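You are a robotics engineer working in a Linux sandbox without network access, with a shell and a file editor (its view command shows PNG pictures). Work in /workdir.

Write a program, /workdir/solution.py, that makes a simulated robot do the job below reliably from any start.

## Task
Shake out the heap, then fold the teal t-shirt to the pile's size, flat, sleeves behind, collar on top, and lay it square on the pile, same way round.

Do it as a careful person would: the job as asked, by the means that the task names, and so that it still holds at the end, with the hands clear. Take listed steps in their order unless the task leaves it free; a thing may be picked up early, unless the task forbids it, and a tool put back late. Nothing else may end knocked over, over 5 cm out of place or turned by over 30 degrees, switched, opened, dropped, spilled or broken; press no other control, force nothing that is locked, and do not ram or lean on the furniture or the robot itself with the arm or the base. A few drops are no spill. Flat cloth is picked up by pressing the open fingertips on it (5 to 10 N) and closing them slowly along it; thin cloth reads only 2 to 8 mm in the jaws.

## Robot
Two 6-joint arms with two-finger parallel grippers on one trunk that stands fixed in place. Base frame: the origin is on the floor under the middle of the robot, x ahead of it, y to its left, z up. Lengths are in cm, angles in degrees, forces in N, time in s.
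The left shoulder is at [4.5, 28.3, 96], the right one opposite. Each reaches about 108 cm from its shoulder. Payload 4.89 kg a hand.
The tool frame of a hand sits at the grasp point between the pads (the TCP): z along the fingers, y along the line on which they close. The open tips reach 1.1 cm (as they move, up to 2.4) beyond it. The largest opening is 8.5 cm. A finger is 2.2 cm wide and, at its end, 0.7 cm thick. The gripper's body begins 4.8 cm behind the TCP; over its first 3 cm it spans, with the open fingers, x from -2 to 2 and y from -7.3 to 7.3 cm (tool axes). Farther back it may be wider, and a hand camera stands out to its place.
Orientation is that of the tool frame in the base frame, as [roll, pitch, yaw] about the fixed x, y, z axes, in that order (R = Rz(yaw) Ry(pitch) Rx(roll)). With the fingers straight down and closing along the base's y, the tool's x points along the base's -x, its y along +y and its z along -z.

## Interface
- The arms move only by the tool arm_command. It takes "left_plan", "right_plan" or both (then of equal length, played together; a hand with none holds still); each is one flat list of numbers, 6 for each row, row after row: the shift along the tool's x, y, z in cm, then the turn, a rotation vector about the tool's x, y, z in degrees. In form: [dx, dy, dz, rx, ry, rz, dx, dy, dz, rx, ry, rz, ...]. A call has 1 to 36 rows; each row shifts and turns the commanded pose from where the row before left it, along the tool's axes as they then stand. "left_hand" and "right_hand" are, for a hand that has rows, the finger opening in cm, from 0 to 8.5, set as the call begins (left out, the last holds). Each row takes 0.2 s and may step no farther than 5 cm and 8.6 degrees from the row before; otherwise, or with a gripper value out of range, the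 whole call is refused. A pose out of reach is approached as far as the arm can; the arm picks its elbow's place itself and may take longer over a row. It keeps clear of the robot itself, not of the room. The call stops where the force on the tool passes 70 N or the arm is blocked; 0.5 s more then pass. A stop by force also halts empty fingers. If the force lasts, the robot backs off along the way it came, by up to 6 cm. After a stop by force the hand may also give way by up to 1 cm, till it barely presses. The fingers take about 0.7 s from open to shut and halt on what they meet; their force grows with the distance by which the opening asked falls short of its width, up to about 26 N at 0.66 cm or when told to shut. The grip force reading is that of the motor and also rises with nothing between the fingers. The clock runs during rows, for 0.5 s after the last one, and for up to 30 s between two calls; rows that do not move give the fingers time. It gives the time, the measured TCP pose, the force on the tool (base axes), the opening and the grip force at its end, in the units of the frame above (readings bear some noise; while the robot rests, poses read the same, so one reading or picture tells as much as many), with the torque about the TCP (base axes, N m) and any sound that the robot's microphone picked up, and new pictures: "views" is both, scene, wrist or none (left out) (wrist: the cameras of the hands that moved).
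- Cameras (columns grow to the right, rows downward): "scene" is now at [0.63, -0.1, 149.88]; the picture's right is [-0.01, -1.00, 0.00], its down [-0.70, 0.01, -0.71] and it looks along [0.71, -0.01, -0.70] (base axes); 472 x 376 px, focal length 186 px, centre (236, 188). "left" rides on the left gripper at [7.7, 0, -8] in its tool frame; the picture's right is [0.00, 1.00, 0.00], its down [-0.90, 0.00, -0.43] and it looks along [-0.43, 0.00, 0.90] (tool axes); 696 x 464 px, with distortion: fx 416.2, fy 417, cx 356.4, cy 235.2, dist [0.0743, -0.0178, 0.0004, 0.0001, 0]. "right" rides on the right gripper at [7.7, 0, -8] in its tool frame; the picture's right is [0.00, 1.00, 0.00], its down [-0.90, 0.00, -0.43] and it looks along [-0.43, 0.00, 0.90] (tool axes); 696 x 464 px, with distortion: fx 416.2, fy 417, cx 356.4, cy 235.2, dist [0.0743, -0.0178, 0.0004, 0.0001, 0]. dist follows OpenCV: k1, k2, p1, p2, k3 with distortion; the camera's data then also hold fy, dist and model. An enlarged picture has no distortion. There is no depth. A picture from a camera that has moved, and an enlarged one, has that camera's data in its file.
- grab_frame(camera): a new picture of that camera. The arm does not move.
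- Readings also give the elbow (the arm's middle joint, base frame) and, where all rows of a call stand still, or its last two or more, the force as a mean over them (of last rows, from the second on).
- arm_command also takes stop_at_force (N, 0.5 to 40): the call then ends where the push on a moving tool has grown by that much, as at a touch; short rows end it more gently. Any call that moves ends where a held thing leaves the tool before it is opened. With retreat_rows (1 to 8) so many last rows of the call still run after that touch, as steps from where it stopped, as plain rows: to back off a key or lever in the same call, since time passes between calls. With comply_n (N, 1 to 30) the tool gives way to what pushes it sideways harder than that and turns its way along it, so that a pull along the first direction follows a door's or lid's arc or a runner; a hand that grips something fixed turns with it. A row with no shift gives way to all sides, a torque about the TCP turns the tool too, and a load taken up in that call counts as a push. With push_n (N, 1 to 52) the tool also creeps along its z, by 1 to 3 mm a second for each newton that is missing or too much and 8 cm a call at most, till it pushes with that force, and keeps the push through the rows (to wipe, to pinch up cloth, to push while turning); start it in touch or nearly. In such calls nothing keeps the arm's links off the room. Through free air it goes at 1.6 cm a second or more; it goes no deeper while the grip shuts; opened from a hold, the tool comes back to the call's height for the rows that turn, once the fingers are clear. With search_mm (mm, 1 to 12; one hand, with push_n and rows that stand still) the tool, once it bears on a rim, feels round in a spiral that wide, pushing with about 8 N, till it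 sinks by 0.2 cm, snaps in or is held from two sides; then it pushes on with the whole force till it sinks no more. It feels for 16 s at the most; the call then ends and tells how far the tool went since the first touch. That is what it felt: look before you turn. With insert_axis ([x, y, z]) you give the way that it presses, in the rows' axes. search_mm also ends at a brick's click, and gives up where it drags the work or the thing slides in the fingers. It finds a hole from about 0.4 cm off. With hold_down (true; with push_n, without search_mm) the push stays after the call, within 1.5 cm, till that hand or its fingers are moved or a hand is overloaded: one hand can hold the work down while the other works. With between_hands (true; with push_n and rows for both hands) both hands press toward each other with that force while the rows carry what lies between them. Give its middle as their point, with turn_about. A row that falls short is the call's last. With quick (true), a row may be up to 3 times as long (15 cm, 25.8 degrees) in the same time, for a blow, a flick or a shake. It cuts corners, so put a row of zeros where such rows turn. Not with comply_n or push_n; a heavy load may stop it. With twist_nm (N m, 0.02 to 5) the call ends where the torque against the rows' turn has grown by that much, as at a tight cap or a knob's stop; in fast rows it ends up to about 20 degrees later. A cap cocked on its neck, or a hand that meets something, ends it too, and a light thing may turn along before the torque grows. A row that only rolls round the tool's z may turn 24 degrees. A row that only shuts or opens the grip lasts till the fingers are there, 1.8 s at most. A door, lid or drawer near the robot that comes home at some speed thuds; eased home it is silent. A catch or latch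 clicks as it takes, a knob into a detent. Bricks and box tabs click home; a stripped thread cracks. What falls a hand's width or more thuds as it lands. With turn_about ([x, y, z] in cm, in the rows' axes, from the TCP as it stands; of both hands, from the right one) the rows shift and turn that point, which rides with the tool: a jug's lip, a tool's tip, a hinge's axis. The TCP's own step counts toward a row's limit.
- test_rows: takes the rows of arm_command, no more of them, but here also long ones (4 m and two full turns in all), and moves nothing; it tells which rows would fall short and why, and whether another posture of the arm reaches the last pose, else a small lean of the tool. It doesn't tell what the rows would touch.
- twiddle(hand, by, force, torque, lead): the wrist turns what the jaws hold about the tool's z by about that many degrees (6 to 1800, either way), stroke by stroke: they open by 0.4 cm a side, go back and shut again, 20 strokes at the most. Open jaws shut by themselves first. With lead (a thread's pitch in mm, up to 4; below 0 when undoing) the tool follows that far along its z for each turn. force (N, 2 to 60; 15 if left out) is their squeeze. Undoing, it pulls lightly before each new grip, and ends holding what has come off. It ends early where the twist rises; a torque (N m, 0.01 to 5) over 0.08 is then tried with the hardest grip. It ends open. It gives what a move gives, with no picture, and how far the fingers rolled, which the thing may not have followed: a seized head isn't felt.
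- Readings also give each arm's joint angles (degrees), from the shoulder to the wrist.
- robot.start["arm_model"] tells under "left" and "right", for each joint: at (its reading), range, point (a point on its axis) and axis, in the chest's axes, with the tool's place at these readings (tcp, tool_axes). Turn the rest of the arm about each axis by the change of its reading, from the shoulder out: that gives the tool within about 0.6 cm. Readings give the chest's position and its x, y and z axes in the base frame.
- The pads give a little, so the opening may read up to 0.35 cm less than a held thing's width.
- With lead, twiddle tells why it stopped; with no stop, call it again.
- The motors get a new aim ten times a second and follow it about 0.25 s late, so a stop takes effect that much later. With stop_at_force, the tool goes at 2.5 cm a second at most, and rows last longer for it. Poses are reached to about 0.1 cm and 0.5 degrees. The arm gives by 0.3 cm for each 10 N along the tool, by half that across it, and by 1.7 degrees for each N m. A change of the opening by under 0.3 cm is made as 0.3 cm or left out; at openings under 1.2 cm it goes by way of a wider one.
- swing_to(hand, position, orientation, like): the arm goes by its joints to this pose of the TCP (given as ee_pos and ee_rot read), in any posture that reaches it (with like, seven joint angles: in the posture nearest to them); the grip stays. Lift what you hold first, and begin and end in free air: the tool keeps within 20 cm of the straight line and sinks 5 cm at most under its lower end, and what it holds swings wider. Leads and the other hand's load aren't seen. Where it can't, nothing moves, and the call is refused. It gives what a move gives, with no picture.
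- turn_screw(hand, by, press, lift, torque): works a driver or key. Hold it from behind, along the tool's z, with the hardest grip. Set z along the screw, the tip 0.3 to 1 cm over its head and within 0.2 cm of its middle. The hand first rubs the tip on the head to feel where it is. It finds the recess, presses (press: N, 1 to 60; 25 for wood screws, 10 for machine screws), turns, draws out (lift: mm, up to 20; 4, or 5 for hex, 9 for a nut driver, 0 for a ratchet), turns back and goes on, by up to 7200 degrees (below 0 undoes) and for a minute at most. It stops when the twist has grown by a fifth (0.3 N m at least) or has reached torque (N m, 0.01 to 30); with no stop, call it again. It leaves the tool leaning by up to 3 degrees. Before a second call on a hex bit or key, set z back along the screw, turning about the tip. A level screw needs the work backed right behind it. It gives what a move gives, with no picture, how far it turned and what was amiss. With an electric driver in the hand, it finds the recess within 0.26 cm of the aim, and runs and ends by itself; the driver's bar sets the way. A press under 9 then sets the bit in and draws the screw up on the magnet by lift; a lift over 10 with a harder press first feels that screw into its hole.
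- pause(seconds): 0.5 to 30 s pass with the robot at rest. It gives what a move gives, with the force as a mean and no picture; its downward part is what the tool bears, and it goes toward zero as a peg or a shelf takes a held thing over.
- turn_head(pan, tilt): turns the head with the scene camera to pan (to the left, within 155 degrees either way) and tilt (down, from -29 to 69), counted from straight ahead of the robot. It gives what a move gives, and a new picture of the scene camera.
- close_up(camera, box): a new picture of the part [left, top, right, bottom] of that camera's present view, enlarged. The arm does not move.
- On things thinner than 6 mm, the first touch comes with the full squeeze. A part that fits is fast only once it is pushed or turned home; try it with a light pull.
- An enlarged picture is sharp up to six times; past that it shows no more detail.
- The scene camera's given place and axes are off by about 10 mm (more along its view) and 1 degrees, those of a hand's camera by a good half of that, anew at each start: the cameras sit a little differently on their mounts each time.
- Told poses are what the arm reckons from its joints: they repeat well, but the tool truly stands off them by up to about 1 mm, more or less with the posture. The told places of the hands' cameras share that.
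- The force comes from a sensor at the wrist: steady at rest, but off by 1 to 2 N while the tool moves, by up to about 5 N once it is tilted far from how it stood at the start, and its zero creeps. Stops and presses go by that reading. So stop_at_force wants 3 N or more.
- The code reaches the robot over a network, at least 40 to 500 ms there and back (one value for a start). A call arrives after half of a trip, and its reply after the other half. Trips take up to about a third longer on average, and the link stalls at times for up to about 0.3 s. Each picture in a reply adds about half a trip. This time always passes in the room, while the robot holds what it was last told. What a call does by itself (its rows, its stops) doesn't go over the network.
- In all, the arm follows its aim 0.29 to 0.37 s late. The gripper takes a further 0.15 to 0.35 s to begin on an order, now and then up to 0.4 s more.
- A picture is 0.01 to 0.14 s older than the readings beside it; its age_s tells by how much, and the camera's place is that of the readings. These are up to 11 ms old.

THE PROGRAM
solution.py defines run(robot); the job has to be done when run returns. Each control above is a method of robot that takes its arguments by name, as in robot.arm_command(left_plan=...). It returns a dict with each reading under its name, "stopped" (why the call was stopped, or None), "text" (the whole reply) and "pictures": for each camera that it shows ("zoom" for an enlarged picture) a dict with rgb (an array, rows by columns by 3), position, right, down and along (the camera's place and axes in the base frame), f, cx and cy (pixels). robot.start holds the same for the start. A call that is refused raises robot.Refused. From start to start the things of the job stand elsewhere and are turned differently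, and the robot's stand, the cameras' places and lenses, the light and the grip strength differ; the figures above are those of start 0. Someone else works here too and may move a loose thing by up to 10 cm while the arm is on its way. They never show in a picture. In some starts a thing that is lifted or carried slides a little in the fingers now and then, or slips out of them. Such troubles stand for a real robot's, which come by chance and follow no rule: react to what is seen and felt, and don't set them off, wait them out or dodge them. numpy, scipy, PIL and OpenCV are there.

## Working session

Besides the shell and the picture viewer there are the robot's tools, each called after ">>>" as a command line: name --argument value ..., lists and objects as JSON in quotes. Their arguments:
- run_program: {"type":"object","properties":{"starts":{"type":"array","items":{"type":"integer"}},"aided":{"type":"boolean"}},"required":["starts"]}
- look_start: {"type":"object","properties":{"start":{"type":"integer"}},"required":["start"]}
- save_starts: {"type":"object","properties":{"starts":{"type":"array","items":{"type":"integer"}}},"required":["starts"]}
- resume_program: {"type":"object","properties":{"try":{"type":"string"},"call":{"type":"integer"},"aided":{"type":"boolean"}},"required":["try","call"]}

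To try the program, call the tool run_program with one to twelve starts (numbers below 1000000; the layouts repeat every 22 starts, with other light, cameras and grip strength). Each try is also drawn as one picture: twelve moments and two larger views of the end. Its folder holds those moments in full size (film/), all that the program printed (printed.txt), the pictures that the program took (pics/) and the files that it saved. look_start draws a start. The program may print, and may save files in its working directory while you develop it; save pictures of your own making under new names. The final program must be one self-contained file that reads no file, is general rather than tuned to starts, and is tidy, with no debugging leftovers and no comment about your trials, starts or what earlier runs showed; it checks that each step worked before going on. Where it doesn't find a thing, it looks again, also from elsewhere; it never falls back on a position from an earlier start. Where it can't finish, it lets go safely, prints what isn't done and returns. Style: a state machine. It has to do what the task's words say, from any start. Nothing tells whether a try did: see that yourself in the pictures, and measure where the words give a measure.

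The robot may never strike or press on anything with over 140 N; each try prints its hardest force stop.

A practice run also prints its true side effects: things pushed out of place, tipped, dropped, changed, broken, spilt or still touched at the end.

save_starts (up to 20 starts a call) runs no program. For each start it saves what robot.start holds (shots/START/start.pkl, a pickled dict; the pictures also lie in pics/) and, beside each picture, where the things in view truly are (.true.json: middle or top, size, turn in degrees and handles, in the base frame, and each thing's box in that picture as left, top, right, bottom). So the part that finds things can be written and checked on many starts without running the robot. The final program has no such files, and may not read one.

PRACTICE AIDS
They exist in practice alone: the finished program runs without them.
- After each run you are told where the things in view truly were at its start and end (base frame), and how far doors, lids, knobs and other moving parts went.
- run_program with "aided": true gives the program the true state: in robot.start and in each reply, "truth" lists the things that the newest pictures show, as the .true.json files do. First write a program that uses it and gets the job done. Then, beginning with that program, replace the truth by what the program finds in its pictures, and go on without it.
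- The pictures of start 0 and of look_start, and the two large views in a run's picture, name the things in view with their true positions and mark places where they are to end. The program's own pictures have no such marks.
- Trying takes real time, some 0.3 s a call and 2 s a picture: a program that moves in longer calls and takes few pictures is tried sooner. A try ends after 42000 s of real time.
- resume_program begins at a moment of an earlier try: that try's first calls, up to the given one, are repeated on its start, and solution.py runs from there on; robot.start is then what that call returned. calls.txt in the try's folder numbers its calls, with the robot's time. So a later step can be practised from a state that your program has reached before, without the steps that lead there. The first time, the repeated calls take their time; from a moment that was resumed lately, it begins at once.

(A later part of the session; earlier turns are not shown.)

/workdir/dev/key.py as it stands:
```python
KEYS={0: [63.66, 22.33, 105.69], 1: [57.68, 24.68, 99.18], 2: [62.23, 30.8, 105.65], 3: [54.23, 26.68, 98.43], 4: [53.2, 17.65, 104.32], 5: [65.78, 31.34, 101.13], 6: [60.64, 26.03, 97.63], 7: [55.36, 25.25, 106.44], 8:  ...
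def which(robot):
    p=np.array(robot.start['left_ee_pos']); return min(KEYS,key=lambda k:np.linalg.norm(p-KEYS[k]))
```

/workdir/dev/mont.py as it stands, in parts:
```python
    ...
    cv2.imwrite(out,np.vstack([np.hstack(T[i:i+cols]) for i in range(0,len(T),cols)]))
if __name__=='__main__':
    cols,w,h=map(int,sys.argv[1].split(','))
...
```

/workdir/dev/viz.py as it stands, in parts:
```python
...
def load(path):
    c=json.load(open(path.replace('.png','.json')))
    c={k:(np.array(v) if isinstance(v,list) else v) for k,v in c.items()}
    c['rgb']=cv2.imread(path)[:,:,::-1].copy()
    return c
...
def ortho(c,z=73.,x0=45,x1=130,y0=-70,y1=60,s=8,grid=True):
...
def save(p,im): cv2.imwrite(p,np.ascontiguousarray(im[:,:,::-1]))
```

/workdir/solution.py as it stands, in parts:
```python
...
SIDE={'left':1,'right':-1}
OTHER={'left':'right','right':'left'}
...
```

View /workdir/pics/m.png

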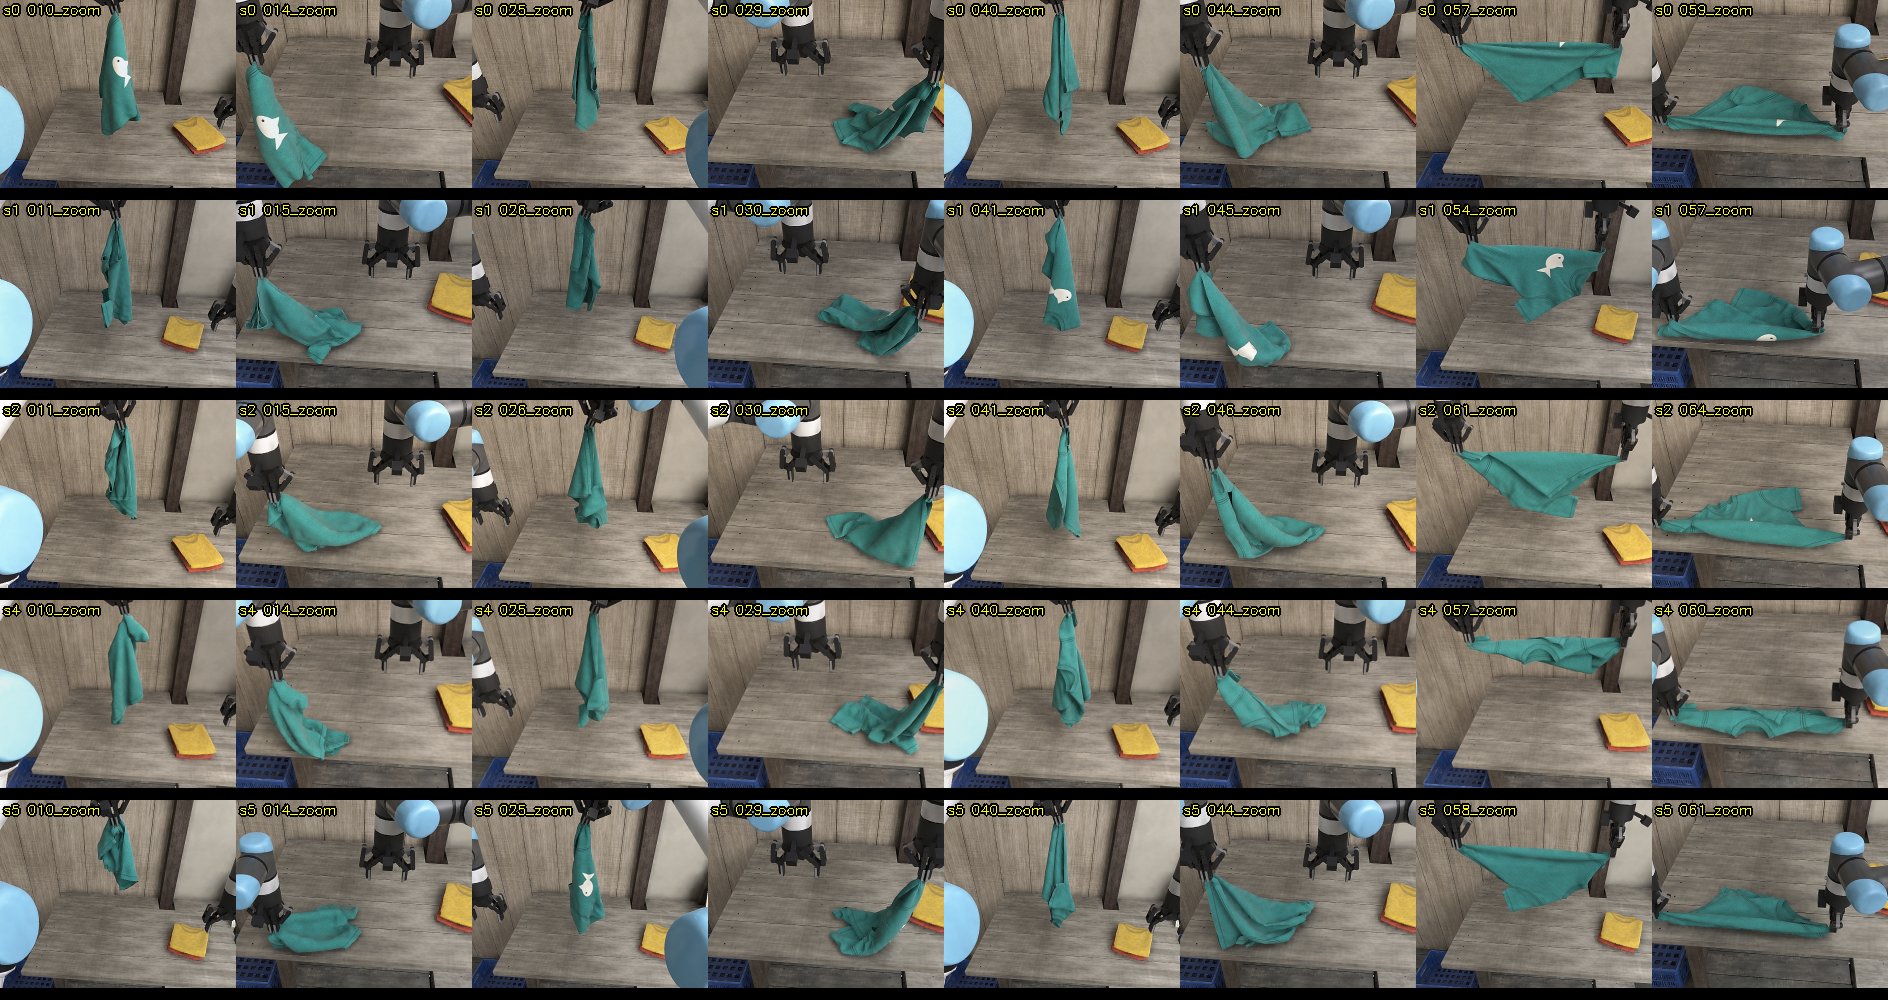

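```bash
cd /workdir; cat > dev/lib2.py <<'EOF'
import time, json
import numpy as np, cv2
from scipy.spatial.transform import Rotation
HANDS=("left","right"); SIDE={'left':1,'right':-1}; OTHER={'left':'right','right':'left'}
BASE={'left':np.array([6.,42.]),'right':np.array([6.,-42.])}
TABLE=73.0; TIP=2.4
_log=open('log.txt','a')
def log(*a): print(*a,file=_log,flush=True)
class Trouble(Exception): pass
def unit(v): v=np.asarray(v,float); return v/(np.linalg.norm(v)+1e-9)
def heading(v): return float(np.degrees(np.arctan2(v[1],v[0])))
def direction(a): return np.array([np.cos(np.radians(a)),np.sin(np.radians(a))])
def wrap(a): return (a+180)%360-180
def pose(xy,z,yaw=0,lean=(0,0)): return np.array([xy[0],xy[1],z,yaw,lean[0],lean[1]],float)
def frame(q):
    c,s=direction(q[3])
    R=Rotation.from_rotvec([q[5],-q[4],0],degrees=True).as_matrix()@np.array([[-c,-s,0],[-s,c,0],[0,0,-1]])
    return q[:3]-TIP*R[:,2],R
def arm_heading(h,xy):
    d=np.asarray(xy[:2])-BASE[h]
    return heading(d)+SIDE[h]*np.degrees(np.arcsin(13.35/np.linalg.norm(d)))
def slack(h,q):
    p,R=frame(q); w=p-24.2*R[:,2]; e=direction(arm_heading(h,w))
    j=w-10*unit(np.cross(R[:,2],[-e[1],e[0],0]))
    return 81.6-np.hypot((j[:2]-BASE[h])@e,j[2]-96)
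def reachable(h,q,margin=0.6):
    out=direction(arm_heading(h,q)); q=q.copy()
    for _ in range(75):
        if slack(h,q)>margin: return q
        q[4:]+=out
    raise Trouble(f'{h} cannot reach {q[:3].round(1)}')
def pinch_pose(h,xy,closing,prefer=None):
    """closing: heading of the line along which the jaws close"""
    a=arm_heading(h,xy); best=None
    for yaw in (closing-90,closing+90):
        rel=wrap(yaw-a); 
        if abs(rel)>165: continue
        ax=direction(a+rel); sg=1 if abs(rel)<90 else -1
        for lean in range(0,26 if sg>0 else 40,2):
            q=pose(xy,TABLE,a+rel,ax*sg*lean)
            if slack(h,q)>0.8:
                cost=lean*10+abs(rel-(prefer or 0))*.2
                if best is None or cost<best[0]: best=(cost,q)
                break
    if best is None: raise Trouble(f'{h} cannot pinch at {xy}')
    return best[1]
def pinch_any(h,xy,closing,prefer=None):
    for d in (0,15,-15,30,-30,45,-45,60,-60,75,-75,90):
        try: return pinch_pose(h,xy,closing+d,prefer)
        except Trouble: pass
    raise Trouble(f'{h} cannot pinch at {xy}')
def up(q,dz): return q+np.array([0,0,dz,0,0,0.])
class Bot:
    def __init__(s,robot):
        s.r=robot; s.last=dict(robot.start); s.n=0; s.yaw={h:0. for h in HANDS}
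    def call(s,name,**k):
        t=time.time(); o=getattr(s.r,name)(**k); s.last.update(o); s.n+=1
        log(f"[{s.n}] {name} t={o.get('t')} real={time.time()-t:.1f} stop={o.get('stopped')}",*[f"{h[0]}:{s.at(h).round(1).tolist()} w{o.get(h+'_width')} f{o.get(h+'_ft_force')}" for h in HANDS if h+'_width' in o])
        if 'pictures' in o and o['pictures']: log('   PICS',list(o['pictures']),json.dumps(shirt(s)))
        return o
    def tcp(s,h): return np.array(s.last[h+'_ee_pos'],float),Rotation.from_euler('xyz',s.last[h+'_ee_rot'],degrees=True).as_matrix()
    def at(s,h):
        p,R=s.tcp(h); z=R[:,2]; lean=unit(z[:2])*np.degrees(np.arccos(np.clip(-z[2],-1,1)))
        x=Rotation.from_rotvec([-lean[1],lean[0],0],degrees=True).apply(R[:,0])
        s.yaw[h]+=wrap(heading(-x)-s.yaw[h])
        return np.array([*(p+TIP*z),s.yaw[h],*lean])
    def play(s,paths,grip=None,**k):
        rows={}
        for h,path in paths.items():
            p,R=s.tcp(h); rows[h]=[]
            for q in path:
                p1,R1=frame(q)
                rows[h].append([*(R.T@(p1-p)),*Rotation.from_matrix(R.T@R1).as_rotvec(degrees=True)]); p,R=p1,R1
        n=len(path)
        for i in range(0,n,36):
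            a={h+'_plan':[round(float(v),4) for r in rows[h][i:i+36] for v in r] for h in rows}
            if i==0: a.update({h+'_hand':w for h,w in (grip or {}).items()})
            kk=dict(k)
            if i+36<n: kk.pop('views',None)
            for h in paths: s.yaw[h]=paths[h][min(i+35,n-1)][3]
            o=s.call('arm_command',**a,**kk)
            if o.get('stopped'): break
        return o
    def move(s,ways,step=4.6,grip=None,rest=0,quick=False,**k):
        ways={h:[s.at(h)]+(w if isinstance(w,list) else [w]) for h,w in ways.items()}
        n=max(len(w) for w in ways.values()); turn=8.2
        if quick: step,turn=step*2,turn*2.8; k['quick']=True
        paths={h:[] for h in ways}
        for h in ways: ways[h]+=[ways[h][-1]]*(n-len(ways[h]))
        for j in range(1,n):
            m=1
            while True:
                leg={h:[w[j-1] if j==1 else paths[h][-1]]+[reachable(h,w[j-1]+(w[j]-w[j-1])*i/m) for i in range(1,m+1)] for h,w in ways.items()}
                worst=0
                for L in leg.values():
                    F=[frame(q) for q in L]
                    for (p0,R0),(p1,R1) in zip(F,F[1:]):
                        worst=max(worst,np.linalg.norm(p1-p0)/step,np.degrees(Rotation.from_matrix(R0.T@R1).magnitude())/turn)
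                if worst<=1 or m>100: break
                m=max(m+1,int(m*worst))
            for h in ways: paths[h]+=leg[h][1:]
            if quick and j<n-1:
                for h in ways: paths[h].append(paths[h][-1])
        for h in paths: paths[h]+=[paths[h][-1]]*rest
        o=s.play(paths,grip,**k)
        miss=max(np.linalg.norm(s.at(h)[:3]-paths[h][-1][:3]) for h in paths)
        if miss>1.0: log('MISS',round(miss,1),o['text'][:300].replace('\n',' | '))
        return o
    def still(s,hands,rows=1,grip=None,**k):
        return s.call('arm_command',**{h+'_plan':[0]*6*rows for h in hands},**{h+'_hand':w for h,w in (grip or {}).items()},**k)
def project(c,P):
    d=np.asarray(P,float)-c['position']
    z=d@c['along']; x=d@c['right']/z; y=d@c['down']/z
    if c.get('dist') is not None:
        k1,k2,p1,p2,k3=c['dist']; r=x*x+y*y
        z=np.where(r>1.6,-1,z); s=1+k1*r+k2*r*r+k3*r**3
        x,y=x*s+2*p1*x*y+p2*(r+2*x*x),y*s+p1*(r+2*y*y)+2*p2*x*y
    u=c['cx']+c['f']*x; v=c['cy']+c.get('fy',c['f'])*y
    return np.stack([np.where(z>0,u,-1e4),np.where(z>0,v,-1e4)],-1)
def rays(c,uv):
    uv=np.asarray(uv,float).reshape(-1,1,2)
    K=np.array([[c['f'],0,c['cx']],[0,c.get('fy',c['f']),c['cy']],[0,0,1]])
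    n=cv2.undistortPoints(uv,K,np.array(c['dist']) if c.get('dist') is not None else None).reshape(-1,2)
    return n[:,:1]*c['right']+n[:,1:]*c['down']+c['along']
def on_plane(c,uv,value,axis=2):
    d=rays(c,uv); return c['position']+d*((value-c['position'][axis])/d[:,axis])[:,None]
def teal(rgb):
    f=cv2.GaussianBlur(rgb,(0,0),0.8).astype(np.float32); r,g,b=f[...,0],f[...,1],f[...,2]
    m=((g-r)>0.22*g+3)&((b-r)>0.12*g)&(b<1.15*g)&(b>0.62*g)
    return cv2.morphologyEx(m.astype(np.uint8),cv2.MORPH_OPEN,np.ones((3,3),np.uint8))
def outline(mask):
    cs,_=cv2.findContours(mask,cv2.RETR_EXTERNAL,cv2.CHAIN_APPROX_NONE)
    return max(cs,key=cv2.contourArea)[:,0,:]+0.5
def shirt(b):
    for t in b.last.get('truth',[]) or []:
        if 'teal' in t['name']: return t
def named(b,p):
    t=shirt(b)
    if not t: return ''
    d=[np.linalg.norm(np.array(c)-p) for c in t['own_corners']]
    return 'ABCD'[int(np.argmin(d))]+f' {min(d):.1f} all {np.round(d,1)} open {t["lies_open"]}'
def zoom(b,P,size=60):
    c=b.scene; uv=project(c,P); r=c['f']*size/2/((np.asarray(P)-c['position'])@c['along'])
    box=[max(0,uv[0]-r*1.25),max(0,uv[1]-r),min(472,uv[0]+r*1.25),min(376,uv[1]+r)]
    return b.call('close_up',camera='scene',box=[int(v) for v in box])['pictures']['zoom']
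def pinch(b,Q,w=3.5,force=7,views=None):
    b.move({h:[up(q,8),up(q,0.8)] for h,q in Q.items()},grip={h:w for h in Q})
    b.still(Q,2,push_n=force)
    b.still(Q,1,{h:0 for h in Q},push_n=force,**({'views':views} if views else {}))
def shake(b,hands,n=2,a=-12):
    b.play({h:[up(b.at(h),d) for d in [a,a,0,0]*n] for h in hands},quick=True)
PARK={'left':pose((56,38),103),'right':pose((56,-32),103)}
def top_view(b,xy=(80,12)):
    q=pose((xy[0]-2,xy[1]),117,-168,25*direction(12))
    W={h:[up(b.at(h),max(0,92-b.at(h)[2])),t] for h,t in (('left',q),('right',PARK['right']))}
    b.move(W,grip={h:8.5 for h in HANDS},quick=True,rest=1)
    return b.call('grab_frame',camera='left')['pictures']['left']
def stretch(b,mid,z,w,Y,limit=2.0,dz={'left':0,'right':0}):
    for w in np.arange(w,70,2.5):
        b.move({x:pose((mid[0],mid[1]+SIDE[x]*w/2),z+dz[x],Y[x]) for x in HANDS})
        if (b.last['right_ft_force'][1]-b.last['left_ft_force'][1])/2>limit: break
    log('span',w); return w
EOF
cat > dev/e4.py <<'EOF'
def corner_pinch(c,X,h,prefer=None):
    P=on_plane(c,outline(teal(c['rgb'])),TABLE+.4)[:,:2]
    near=P[np.linalg.norm(P-X[:2],axis=1)<5]
    u=unit(X[:2]-near.mean(0)) if len(near) else unit(X[:2]-P.mean(0))
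    return pinch_any(h,X[:2]-1.5*u,heading(u)+90,prefer),u
def run(robot):
    b=Bot(robot); k=which(robot)
    b.scene=b.call('turn_head',pan=4,tilt=38)['pictures']['scene']
    c=top_view(b)
    T=np.array(shirt(b)['own_corners'])
    h='left' if k%2==0 else 'right'; g=OTHER[h]; s=SIDE[h]
    q,u=corner_pinch(c,T[3 if h=='left' else 2],h)
    b.move({h:up(q,22),g:PARK[g]},quick=True,rest=1)
    pinch(b,{h:q},w=3)
    top=pose((84,4-s*4),130,q[3])
    b.move({h:[up(q,15),top]})
    shake(b,[h])
    c=zoom(b,top[:3]-[0,0,28],70); L=top[2]-on_plane(c,outline(teal(c['rgb'])),top[0],0)[:,2].min()
    log('hang',h,round(L,1),named(b,b.at(h)[:3]))
    p1=top.copy(); p1[2]=min(top[2],TABLE+L)
    p2=pose((63,4+s*32 if s>0 else -22),p1[2]-(26 if s>0 else 18),q[3])
    look=pose((64,6-s*6),100)
    c=b.move({h:[p1,p2],g:[PARK[g],look]},step=3.5,views='both')['pictures'][g]
    P=on_plane(c,outline(teal(c['rgb'])),TABLE+.4)[:,:2]
    tip=P[np.argmax(P@unit((p1-p2)[:2]))]; log('tip',tip,named(b,np.array([*tip,TABLE])))
    q,u=corner_pinch(c,tip,g)
    pinch(b,{g:q},w=3)
    Y={x:b.at(x)[3] for x in HANDS}
    b.move({g:[up(q,14),pose((78,8-s*19),115,Y[g])],h:[b.at(h),pose((78,8+s*19),115,Y[h])]})
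    w=stretch(b,(78,8),115,42,Y)
    for rep in range(3):
        shake(b,HANDS,a=-8)
        zoom(b,(78,8,100),60)
        log('held',[named(b,b.at(x)[:3]) for x in HANDS])
        t=shirt(b); depth=b.at('left')[2]-min(p[2] for p in t['own_corners'])
        b.move({x:[pose((97,8+SIDE[x]*w/2),TABLE+depth+1,Y[x]),pose((72,13+SIDE[x]*w/2),TABLE+7,Y[x]),pose((63,13+SIDE[x]*w/2),TABLE+1.5,Y[x])] for x in HANDS},step=3.5)
        b.still(HANDS,1,{x:3.5 for x in HANDS})
        c=top_view(b); zoom(b,(82,10,73),55)
        t=shirt(b); T=np.array(t['own_corners']); log('LAID',t['lies_open'])
        if rep==2: break
        if t['lies_open']>0.8: i,j=(2,3) if k%4<2 else (0,1)
        else:
            far=2+int(T[3,0]>T[2,0])
            i,j=(2,3) if k%4<2 else (far,3-far)
        a=sorted((i,j),key=lambda n:-T[n,1]-0.2*(T[n,0]-80)*np.sign(T[i,1]+T[j,1]-10))
        Q={x:corner_pinch(c,T[n],x)[0] for x,n in zip(HANDS,a)}
        b.move({x:up(q,20) for x,q in Q.items()},quick=True,rest=1)
        pinch(b,Q,w=3,views='wrist')
        d={(2,3):49,(0,1):28}.get((i,j),35)
        turn=90-heading(T[a[0]]-T[a[1]])
        Y={x:Q[x][3]+turn for x in HANDS}; Y={x:np.clip(y,-140,140) for x,y in Y.items()}
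        b.move({x:[up(Q[x],12),pose((78,8+SIDE[x]*(d-9)/2),122,Y[x])] for x in HANDS})
        w=stretch(b,(78,8),122,d-6,Y,1.2)-1.5
EOF
cat > dev/mk.sh <<'EOF'
#!/bin/bash
cd /workdir; cat dev/lib2.py dev/key.py "$@" > solution.py; python3 -m py_compile solution.py; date
EOF
chmod +x dev/mk.sh; dev/mk.sh dev/e4.py; cd /tmp; python3 -c "
exec(open('/workdir/solution.py').read())
q=pose((78,12),117,-168,25*direction(12)); p,R=frame(q); print(slack('left',q),p+R@[7.7,0,-8],R@[-.43,0,.9],arm_heading('left',p))
for h,q in [('left',pose((84,0),130)),('right',pose((84,8),130)),('right',pose((97,-10),112)),('right',pose((97,-4),112)),('left',pose((97,21),112))]: print(reachable(h,q))
print(pinch_any('left',(107,30),90),pinch_any('right',(98,-5),90))
"
```

```text
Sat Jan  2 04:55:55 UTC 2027
9.988331771696394 [ 80.52688786  12.5371066  129.6797616 ] [-0.00915146 -0.0019452  -0.99740286] -13.085408367146023
[ 84.           0.         130.           0.          33.90700339
 -12.09607875]
[ 84.           8.         130.           0.          39.16674903
  17.74727502]
[ 97.         -10.         112.           0.          30.38636126
   6.13751165]
[ 97.          -4.         112.           0.          33.82562932
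   8.99037268]
[ 97.          21.         112.           0.          24.91318689
  -2.08161456]
[107.          30.          73.         165.          25.11407148
  -6.72929517] [ 9.80000000e+01 -5.00000000e+00  7.30000000e+01 -1.06581410e-14
  2.00000000e+01 -3.72039306e-15]
```

>>> run_program --starts '[0,1,2,3,4,5,6,7]' --aided true

```text
start 0: the program ran to its end; ended at 114 s after 54 calls; force stops 0; side effects: none; picture: runs/007_start0/film.png
truly, at the start (base frame, cm): small teal t-shirt middle [73.5, 2.5, 76.2], its own corners (two of the hem, then the upper outer ends) [[67.4, 2.1, 73.1], [70.9, 1.5, 73.2], [76.9, -6.7, 73.1], [68.4, 10.0, 73.1]], the middle of its top edge [83.2, 0.7, 73.2], 21% lying open; folded small t-shirt middle [87.8, -32.7, 76.1], turned -66.0 degrees
truly, at the end (base frame, cm): small teal t-shirt middle [67.5, 11.8, 74.0], its own corners (two of the hem, then the upper outer ends) [[83.6, 14.1, 73.2], [66.2, -11.9, 73.5], [64.4, -8.8, 75.0], [63.1, 37.8, 73.7]], the middle of its top edge [74.7, 15.4, 73.6], 40% lying open; folded small t-shirt middle [87.8, -32.7, 76.1], turned -66.0 degrees; folded small t-shirt middle [87.5, -32.6, 74.0], turned -68.0 degrees

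start 1: the program ran to its end; ended at 132 s after 58 calls; force stops 0; side effects: none; picture: runs/007_start1/film.png
truly, at the start (base frame, cm): small teal t-shirt middle [73.5, 2.5, 76.2], its own corners (two of the hem, then the upper outer ends) [[67.4, 2.1, 73.1], [70.9, 1.5, 73.2], [76.9, -6.7, 73.1], [68.4, 10.0, 73.1]], the middle of its top edge [83.2, 0.7, 73.2], 21% lying open; folded small t-shirt middle [90.4, -28.5, 76.1], turned -109.0 degrees; folded small t-shirt middle [90.2, -27.9, 74.0], turned -112.0 degrees; narrow chimney middle [70.0, -70.5, 76.5], turned -90.0 degrees
truly, at the end (base frame, cm): small teal t-shirt middle [72.3, 13.0, 73.5], its own corners (two of the hem, then the upper outer ends) [[93.4, 26.6, 73.2], [92.1, -2.1, 74.3], [62.3, -11.2, 74.0], [63.5, 37.9, 74.5]], the middle of its top edge [70.1, 12.8, 73.6], 74% lying open

start 2: the program ran to its end; ended at 135 s after 55 calls; force stops 0; side effects: none; picture: runs/007_start2/film.png
truly, at the start (base frame, cm): small teal t-shirt middle [73.5, 2.5, 76.2], its own corners (two of the hem, then the upper outer ends) [[67.4, 2.1, 73.1], [70.9, 1.5, 73.2], [76.9, -6.7, 73.1], [68.4, 10.0, 73.1]], the middle of its top edge [83.2, 0.7, 73.2], 21% lying open; folded small t-shirt middle [80.4, -31.4, 76.1], turned -72.0 degrees
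truly, at the end (base frame, cm): small teal t-shirt middle [75.8, 9.4, 73.8], its own corners (two of the hem, then the upper outer ends) [[85.3, 29.0, 73.2], [64.9, 30.0, 73.4], [61.6, -3.3, 74.5], [91.8, 3.0, 73.5]], the middle of its top edge [75.3, -8.9, 73.2], 78% lying open; folded small t-shirt middle [80.4, -31.4, 76.1], turned -72.0 degrees; folded small t-shirt middle [80.2, -30.7, 74.0], turned -75.0 degrees

start 3: the program crashed; ended at 56 s after 34 calls; force stops 0; side effects: child tee on the floor; picture: runs/007_start3/film.png
truly, at the start (base frame, cm): small teal t-shirt middle [73.5, 2.5, 76.2], its own corners (two of the hem, then the upper outer ends) [[67.4, 2.1, 73.1], [70.9, 1.5, 73.2], [76.9, -6.7, 73.1], [68.4, 10.0, 73.1]], the middle of its top edge [83.2, 0.7, 73.2], 21% lying open; folded small t-shirt middle [77.6, -40.1, 76.1], turned -88.0 degrees; folded small t-shirt middle [77.4, -39.7, 74.0], turned -91.0 degrees
truly, at the end (base frame, cm): small teal t-shirt middle [86.0, 47.4, 2.2], its own corners (two of the hem, then the upper outer ends) [[82.8, 67.8, 0.7], [83.2, 45.8, 7.3], [87.1, 48.1, 0.9], [85.3, 43.0, 6.2]], the middle of its top edge [98.2, 37.6, 0.2], 28% lying open; folded small t-shirt middle [77.6, -40.1, 76.1], turned -88.0 degrees; folded small t-shirt middle [77.4, -39.7, 74.0], turned -91.0 degrees
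Traceback (most recent call last):
  File "solution.py", line 211, in run
    Q={x:corner_pinch(c,T[n],x)[0] for x,n in zip(HANDS,a)}
         ~~~~~~~~~~~~^^^^^^^^^^
  File "solution.py", line 167, in corner_pinch
    P=on_plane(c,outline(teal(c['rgb'])),TABLE+.4)[:,:2]
                 ~~~~~~~^^^^^^^^^^^^^^^^
  File "solution.py", line 133, in outline
    return max(cs,key=cv2.contourArea)[:,0,:]+0.5
           ~~~^^^^^^^^^^^^^^^^^^^^^^^^
ValueError: max() iterable argument is empty

start 4: the program ran to its end; ended at 112 s after 50 calls; force stops 0; side effects: none; picture: runs/007_start4/film.png
truly, at the start (base frame, cm): small teal t-shirt middle [73.5, 2.5, 76.2], its own corners (two of the hem, then the upper outer ends) [[67.3, 2.1, 73.1], [70.9, 1.6, 73.2], [76.9, -6.7, 73.1], [68.4, 10.0, 73.1]], the middle of its top edge [83.2, 0.8, 73.2], 21% lying open; folded small t-shirt middle [82.7, -25.3, 76.1], turned -83.0 degrees; folded small t-shirt middle [82.7, -24.6, 74.0], turned -85.0 degrees
truly, at the end (base frame, cm): small teal t-shirt middle [71.4, 16.1, 73.6], its own corners (two of the hem, then the upper outer ends) [[89.5, 32.9, 74.3], [92.2, 1.8, 73.6], [63.3, -9.2, 74.6], [62.4, 35.1, 75.4]], the middle of its top edge [72.1, 14.8, 73.6], 69% lying open; folded small t-shirt middle [82.7, -25.3, 76.1], turned -83.0 degrees; folded small t-shirt middle [82.7, -24.6, 74.0], turned -85.0 degrees

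start 5: the program ran to its end; ended at 117 s after 49 calls; force stops 0; side effects: none; picture: runs/007_start5/film.png
truly, at the start (base frame, cm): small teal t-shirt middle [73.5, 2.5, 76.2], its own corners (two of the hem, then the upper outer ends) [[67.4, 2.1, 73.1], [70.9, 1.5, 73.2], [76.9, -6.7, 73.1], [68.4, 10.0, 73.1]], the middle of its top edge [83.2, 0.7, 73.2], 21% lying open; folded small t-shirt middle [86.1, -32.7, 76.1], turned -108.0 degrees; folded small t-shirt middle [85.9, -32.2, 74.0], turned -111.0 degrees
truly, at the end (base frame, cm): small teal t-shirt middle [74.0, 15.2, 73.6], its own corners (two of the hem, then the upper outer ends) [[97.9, 24.1, 73.3], [91.2, -5.8, 74.0], [65.6, -3.1, 74.1], [64.5, 32.7, 74.4]], the middle of its top edge [68.0, 21.2, 73.6], 76% lying open; folded small t-shirt middle [86.1, -32.7, 76.1], turned -108.0 degrees; folded small t-shirt middle [85.9, -32.2, 74.0], turned -111.0 degrees

start 6: the program ran to its end; ended at 110 s after 53 calls; force stops 0; side effects: none; picture: runs/007_start6/film.png
truly, at the start (base frame, cm): small teal t-shirt middle [73.5, 2.5, 76.2], its own corners (two of the hem, then the upper outer ends) [[67.4, 2.1, 73.1], [70.9, 1.5, 73.2], [76.9, -6.7, 73.1], [68.4, 10.0, 73.1]], the middle of its top edge [83.2, 0.7, 73.2], 21% lying open; folded small t-shirt middle [81.4, -38.6, 76.1], turned -113.0 degrees; folded small t-shirt middle [81.2, -37.7, 74.0], turned -116.0 degrees
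truly, at the end (base frame, cm): small teal t-shirt middle [74.9, 7.2, 73.9], its own corners (two of the hem, then the upper outer ends) [[86.3, 26.4, 73.2], [66.3, 28.1, 73.7], [61.3, -2.6, 73.7], [88.5, -1.2, 73.1]], the middle of its top edge [74.0, -5.9, 73.2], 71% lying open; folded small t-shirt middle [81.4, -38.6, 76.1], turned -113.0 degrees; folded small t-shirt middle [81.2, -37.7, 74.0], turned -116.0 degrees

start 7: the program crashed; ended at 64 s after 28 calls; force stops 0; side effects: none; picture: runs/007_start7/film.png
truly, at the start (base frame, cm): small teal t-shirt middle [73.5, 2.5, 76.2], its own corners (two of the hem, then the upper outer ends) [[67.3, 2.1, 73.1], [70.9, 1.6, 73.2], [76.9, -6.7, 73.1], [68.4, 10.0, 73.1]], the middle of its top edge [83.2, 0.8, 73.2], 21% lying open; folded small t-shirt middle [80.0, -27.6, 76.1], turned -112.0 degrees; folded small t-shirt middle [79.9, -26.8, 74.0], turned -114.0 degrees
truly, at the end (base frame, cm): small teal t-shirt middle [69.8, 19.8, 73.5], its own corners (two of the hem, then the upper outer ends) [[62.1, 41.6, 73.2], [75.1, 21.3, 74.0], [56.6, 3.4, 71.0], [90.8, 28.7, 73.8]], the middle of its top edge [79.9, 5.5, 73.2], 65% lying open; folded small t-shirt middle [80.0, -27.6, 76.1], turned -112.0 degrees; folded small t-shirt middle [79.9, -26.8, 74.0], turned -114.0 degrees
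Traceback (most recent call last):
  File "solution.py", line 211, in run
    Q={x:corner_pinch(c,T[n],x)[0] for x,n in zip(HANDS,a)}
         ~~~~~~~~~~~~^^^^^^^^^^
  File "solution.py", line 170, in corner_pinch
    return pinch_any(h,X[:2]-1.5*u,heading(u)+90,prefer),u
           ~~~~~~~~~^^^^^^^^^^^^^^^^^^^^^^^^^^^^^^^^^^^^
  File "solution.py", line 51, in pinch_any
    raise Trouble(f'{h} cannot pinch at {xy}')
<run_path>.Trouble: right cannot pinch at [89.37277149 28.23846042]
```

```bash
cd /workdir; for d in runs/007*; do echo $d; grep -E '^(hang|tip|span|held|LAID|MISS)' $d/log.txt | cut -c1-200; done
```

```text
runs/007_start0
hang left 42.7 D 1.2 all [27.  40.8 38.4  1.2] open 0.11
tip [79.38263935  3.86248887] C 1.8 all [21.2  7.1  1.8 38.5] open 0.3
span 44.5
held ['D 1.7 all [28.7 45.4 44.9  1.7] open 0.17', 'C 1.6 all [31.1  8.7  1.6 43.4] open 0.17']
LAID 0.44
span 48.0
held ['D 2.0 all [30.9 48.8 46.3  2. ] open 0.23', 'C 2.0 all [31.4  2.3  2.  49.5] open 0.23']
LAID 0.41
span 48.0
held ['D 1.8 all [31.  48.5 46.4  1.8] open 0.2', 'B 2.3 all [30.7  2.3  2.9 49.8] open 0.2']
LAID 0.4
runs/007_start1
hang right 52.1 C 1.5 all [50.2 34.6  1.5 47.6] open 0.1
tip [76.27983802  8.63734253] A 0.7 all [ 0.7 21.6 46.2 10.4] open 0.24
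span 57.0
held ['A 1.7 all [ 1.7 28.2 55.2 32.5] open 0.13', 'C 1.9 all [58.6 37.2  1.9 50.5] open 0.13']
LAID 0.67
span 45.5
held ['D 1.7 all [33.6 49.3 48.9  1.7] open 0.17', 'C 4.5 all [49.3 32.9  4.5 46.9] open 0.17']
LAID 0.73
span 48.0
held ['D 2.0 all [30.8 47.5 49.3  2. ] open 0.19', 'C 1.4 all [48.6 29.7  1.4 49.5] open 0.19']
LAID 0.74
runs/007_start2
hang left 48.3 D 1.8 all [26.6 40.8 38.3  1.8] open 0.12
tip [76.91509332  8.2401003 ] C 1.5 all [22.7  7.3  1.5 36.6] open 0.26
span 47.0
held ['D 2.5 all [27.7 43.7 47.5  2.5] open 0.15', 'C 0.7 all [50.7 32.3  0.7 46.4] open 0.15']
LAID 0.64
span 31.5
held ['A 1.9 all [ 1.9 29.5 50.  31.5] open 0.14', 'D 2.0 all [32.6 42.2 38.9  2. ] open 0.14']
LAID 0.69
span 36.5
held ['B 2.5 all [27.   2.5 35.2 45.3] open 0.19', 'C 1.8 all [45.1 37.   1.8 40.3] open 0.19']
LAID 0.78
runs/007_start3
MISS 3.7 t: 15.4 | left_ee_pos: [55.89, 37.96, 105.38] | left_ee_rot: [-180.0, -0.1, -180.0] | left_ft_force: [0.8, 0.6, -0.5] | left_wrist_torque: [-0.09, 0.11, 0.02] | left_width: 8.53 | left_finger
hang right 80.4 B 52.8 all [55.4 52.8 54.4 54.9] open 0.23
tip [90.63072074 18.92059268] C 2.1 all [28.  13.4  2.1 20.8] open 0.23
span 69.5
held ['C 0.5 all [42.7 30.2  0.5 42.4] open 0.11', 'C 69.2 all [75.5 76.2 69.2 80.7] open 0.11']
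LAID 0.28
runs/007_start4
hang left 41.8 D 1.5 all [26.8 40.5 38.3  1.5] open 0.11
tip [82.68986734  5.16041682] C 1.5 all [20.9  6.5  1.5 38.8] open 0.39
span 44.5
held ['D 1.5 all [27.8 43.2 44.9  1.5] open 0.14', 'C 1.2 all [49.4 31.9  1.2 44.3] open 0.14']
LAID 0.67
span 43.0
held ['D 1.8 all [28.8 44.2 44.5  1.8] open 0.2', 'C 1.5 all [48.7 30.6  1.5 44. ] open 0.2']
LAID 0.69
span 43.0
held ['D 2.4 all [27.1 43.2 44.6  2.4] open 0.21', 'C 2.2 all [48.3 29.8  2.2 44.3] open 0.21']
LAID 0.69
runs/007_start5
hang right 41.8 C 0.6 all [15.9 10.   0.6 34.8] open 0.12
tip [61.59510079 -4.49019119] D 7.9 all [24.9 21.  29.7  7.9] open 0.16
span 42.0
held ['D 6.9 all [37.3 30.8 42.1  6.9] open 0.22', 'C 1.3 all [17.8 12.5  1.3 35.1] open 0.22']
LAID 0.26
span 43.0
held ['D 2.1 all [34.2 46.6 42.7  2.1] open 0.15', 'C 1.3 all [46.7 28.7  1.3 40.6] open 0.15']
LAID 0.68
span 43.0
held ['D 1.9 all [36.5 49.2 41.9  1.9] open 0.14', 'C 1.7 all [48.3 30.5  1.7 41.5] open 0.14']
LAID 0.76
runs/007_start6
hang left 45.0 D 1.3 all [27.1 41.9 40.8  1.3] open 0.12
tip [82.28194849  4.57541249] C 1.5 all [24.4  6.3  1.5 40.8] open 0.37
span 47.0
held ['D 1.4 all [27.2 44.3 47.3  1.4] open 0.15', 'C 0.6 all [50.2 31.7  0.6 46.7] open 0.15']
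LAID 0.69
span 29.0
held ['A 2.0 all [ 2.  28.3 49.  27.5] open 0.11', 'D 1.9 all [29.9 44.3 43.3  1.9] open 0.11']
LAID 0.68
span 34.0
held ['B 3.7 all [24.9  3.7 32.7 46.2] open 0.22', 'C 1.9 all [40.  33.4  1.9 39. ] open 0.22']
LAID 0.71
runs/007_start7
hang right 55.3 C 1.5 all [49.2 33.7  1.5 47.1] open 0.09
tip [75.5161745   1.74258918] A 3.1 all [ 3.1 18.6 44.8  9.1] open 0.2
span 54.5
held ['A 1.7 all [ 1.7 26.9 52.9 30.4] open 0.16', 'C 1.9 all [54.2 36.6  1.9 49.9] open 0.16']
LAID 0.65
```

```bash
cd /workdir; cat > dev/tops.py <<'EOF'
import sys,glob,os; sys.path.insert(0,'/workdir/dev')
from viz import *
def tops(run):
    out=[]
    for f in sorted(glob.glob(run+'/pics/*_left.png')+glob.glob(run+'/pics/*_right.png')):
        c=load(f)
        if c['along'][2]<-.985 and c['position'][2]>112: out.append((f,c))
    return out
if __name__=='__main__':
    cols=int(sys.argv[1]); s=float(sys.argv[2]); skip=int(sys.argv[3]); T=[]
    for r in sys.argv[4:]:
        for f,c in tops(r)[skip:]:
            im=np.ascontiguousarray(ortho(c,73.3,54,112,-22,48,s,grid=False))
            cv2.putText(im,r.split('start')[-1]+' '+os.path.basename(f)[:3],(3,14),0,.45,(255,255,0),1); T.append(im)
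    while len(T)%cols: T.append(T[0]*0)
    save('/workdir/pics/m.png',np.vstack([np.hstack(T[i:i+cols]) for i in range(0,len(T),cols)]))
EOF
python3 dev/tops.py 5 5 1 runs/007_start{0,1,2,4,5,6,7}
```

```text
(no output)
```

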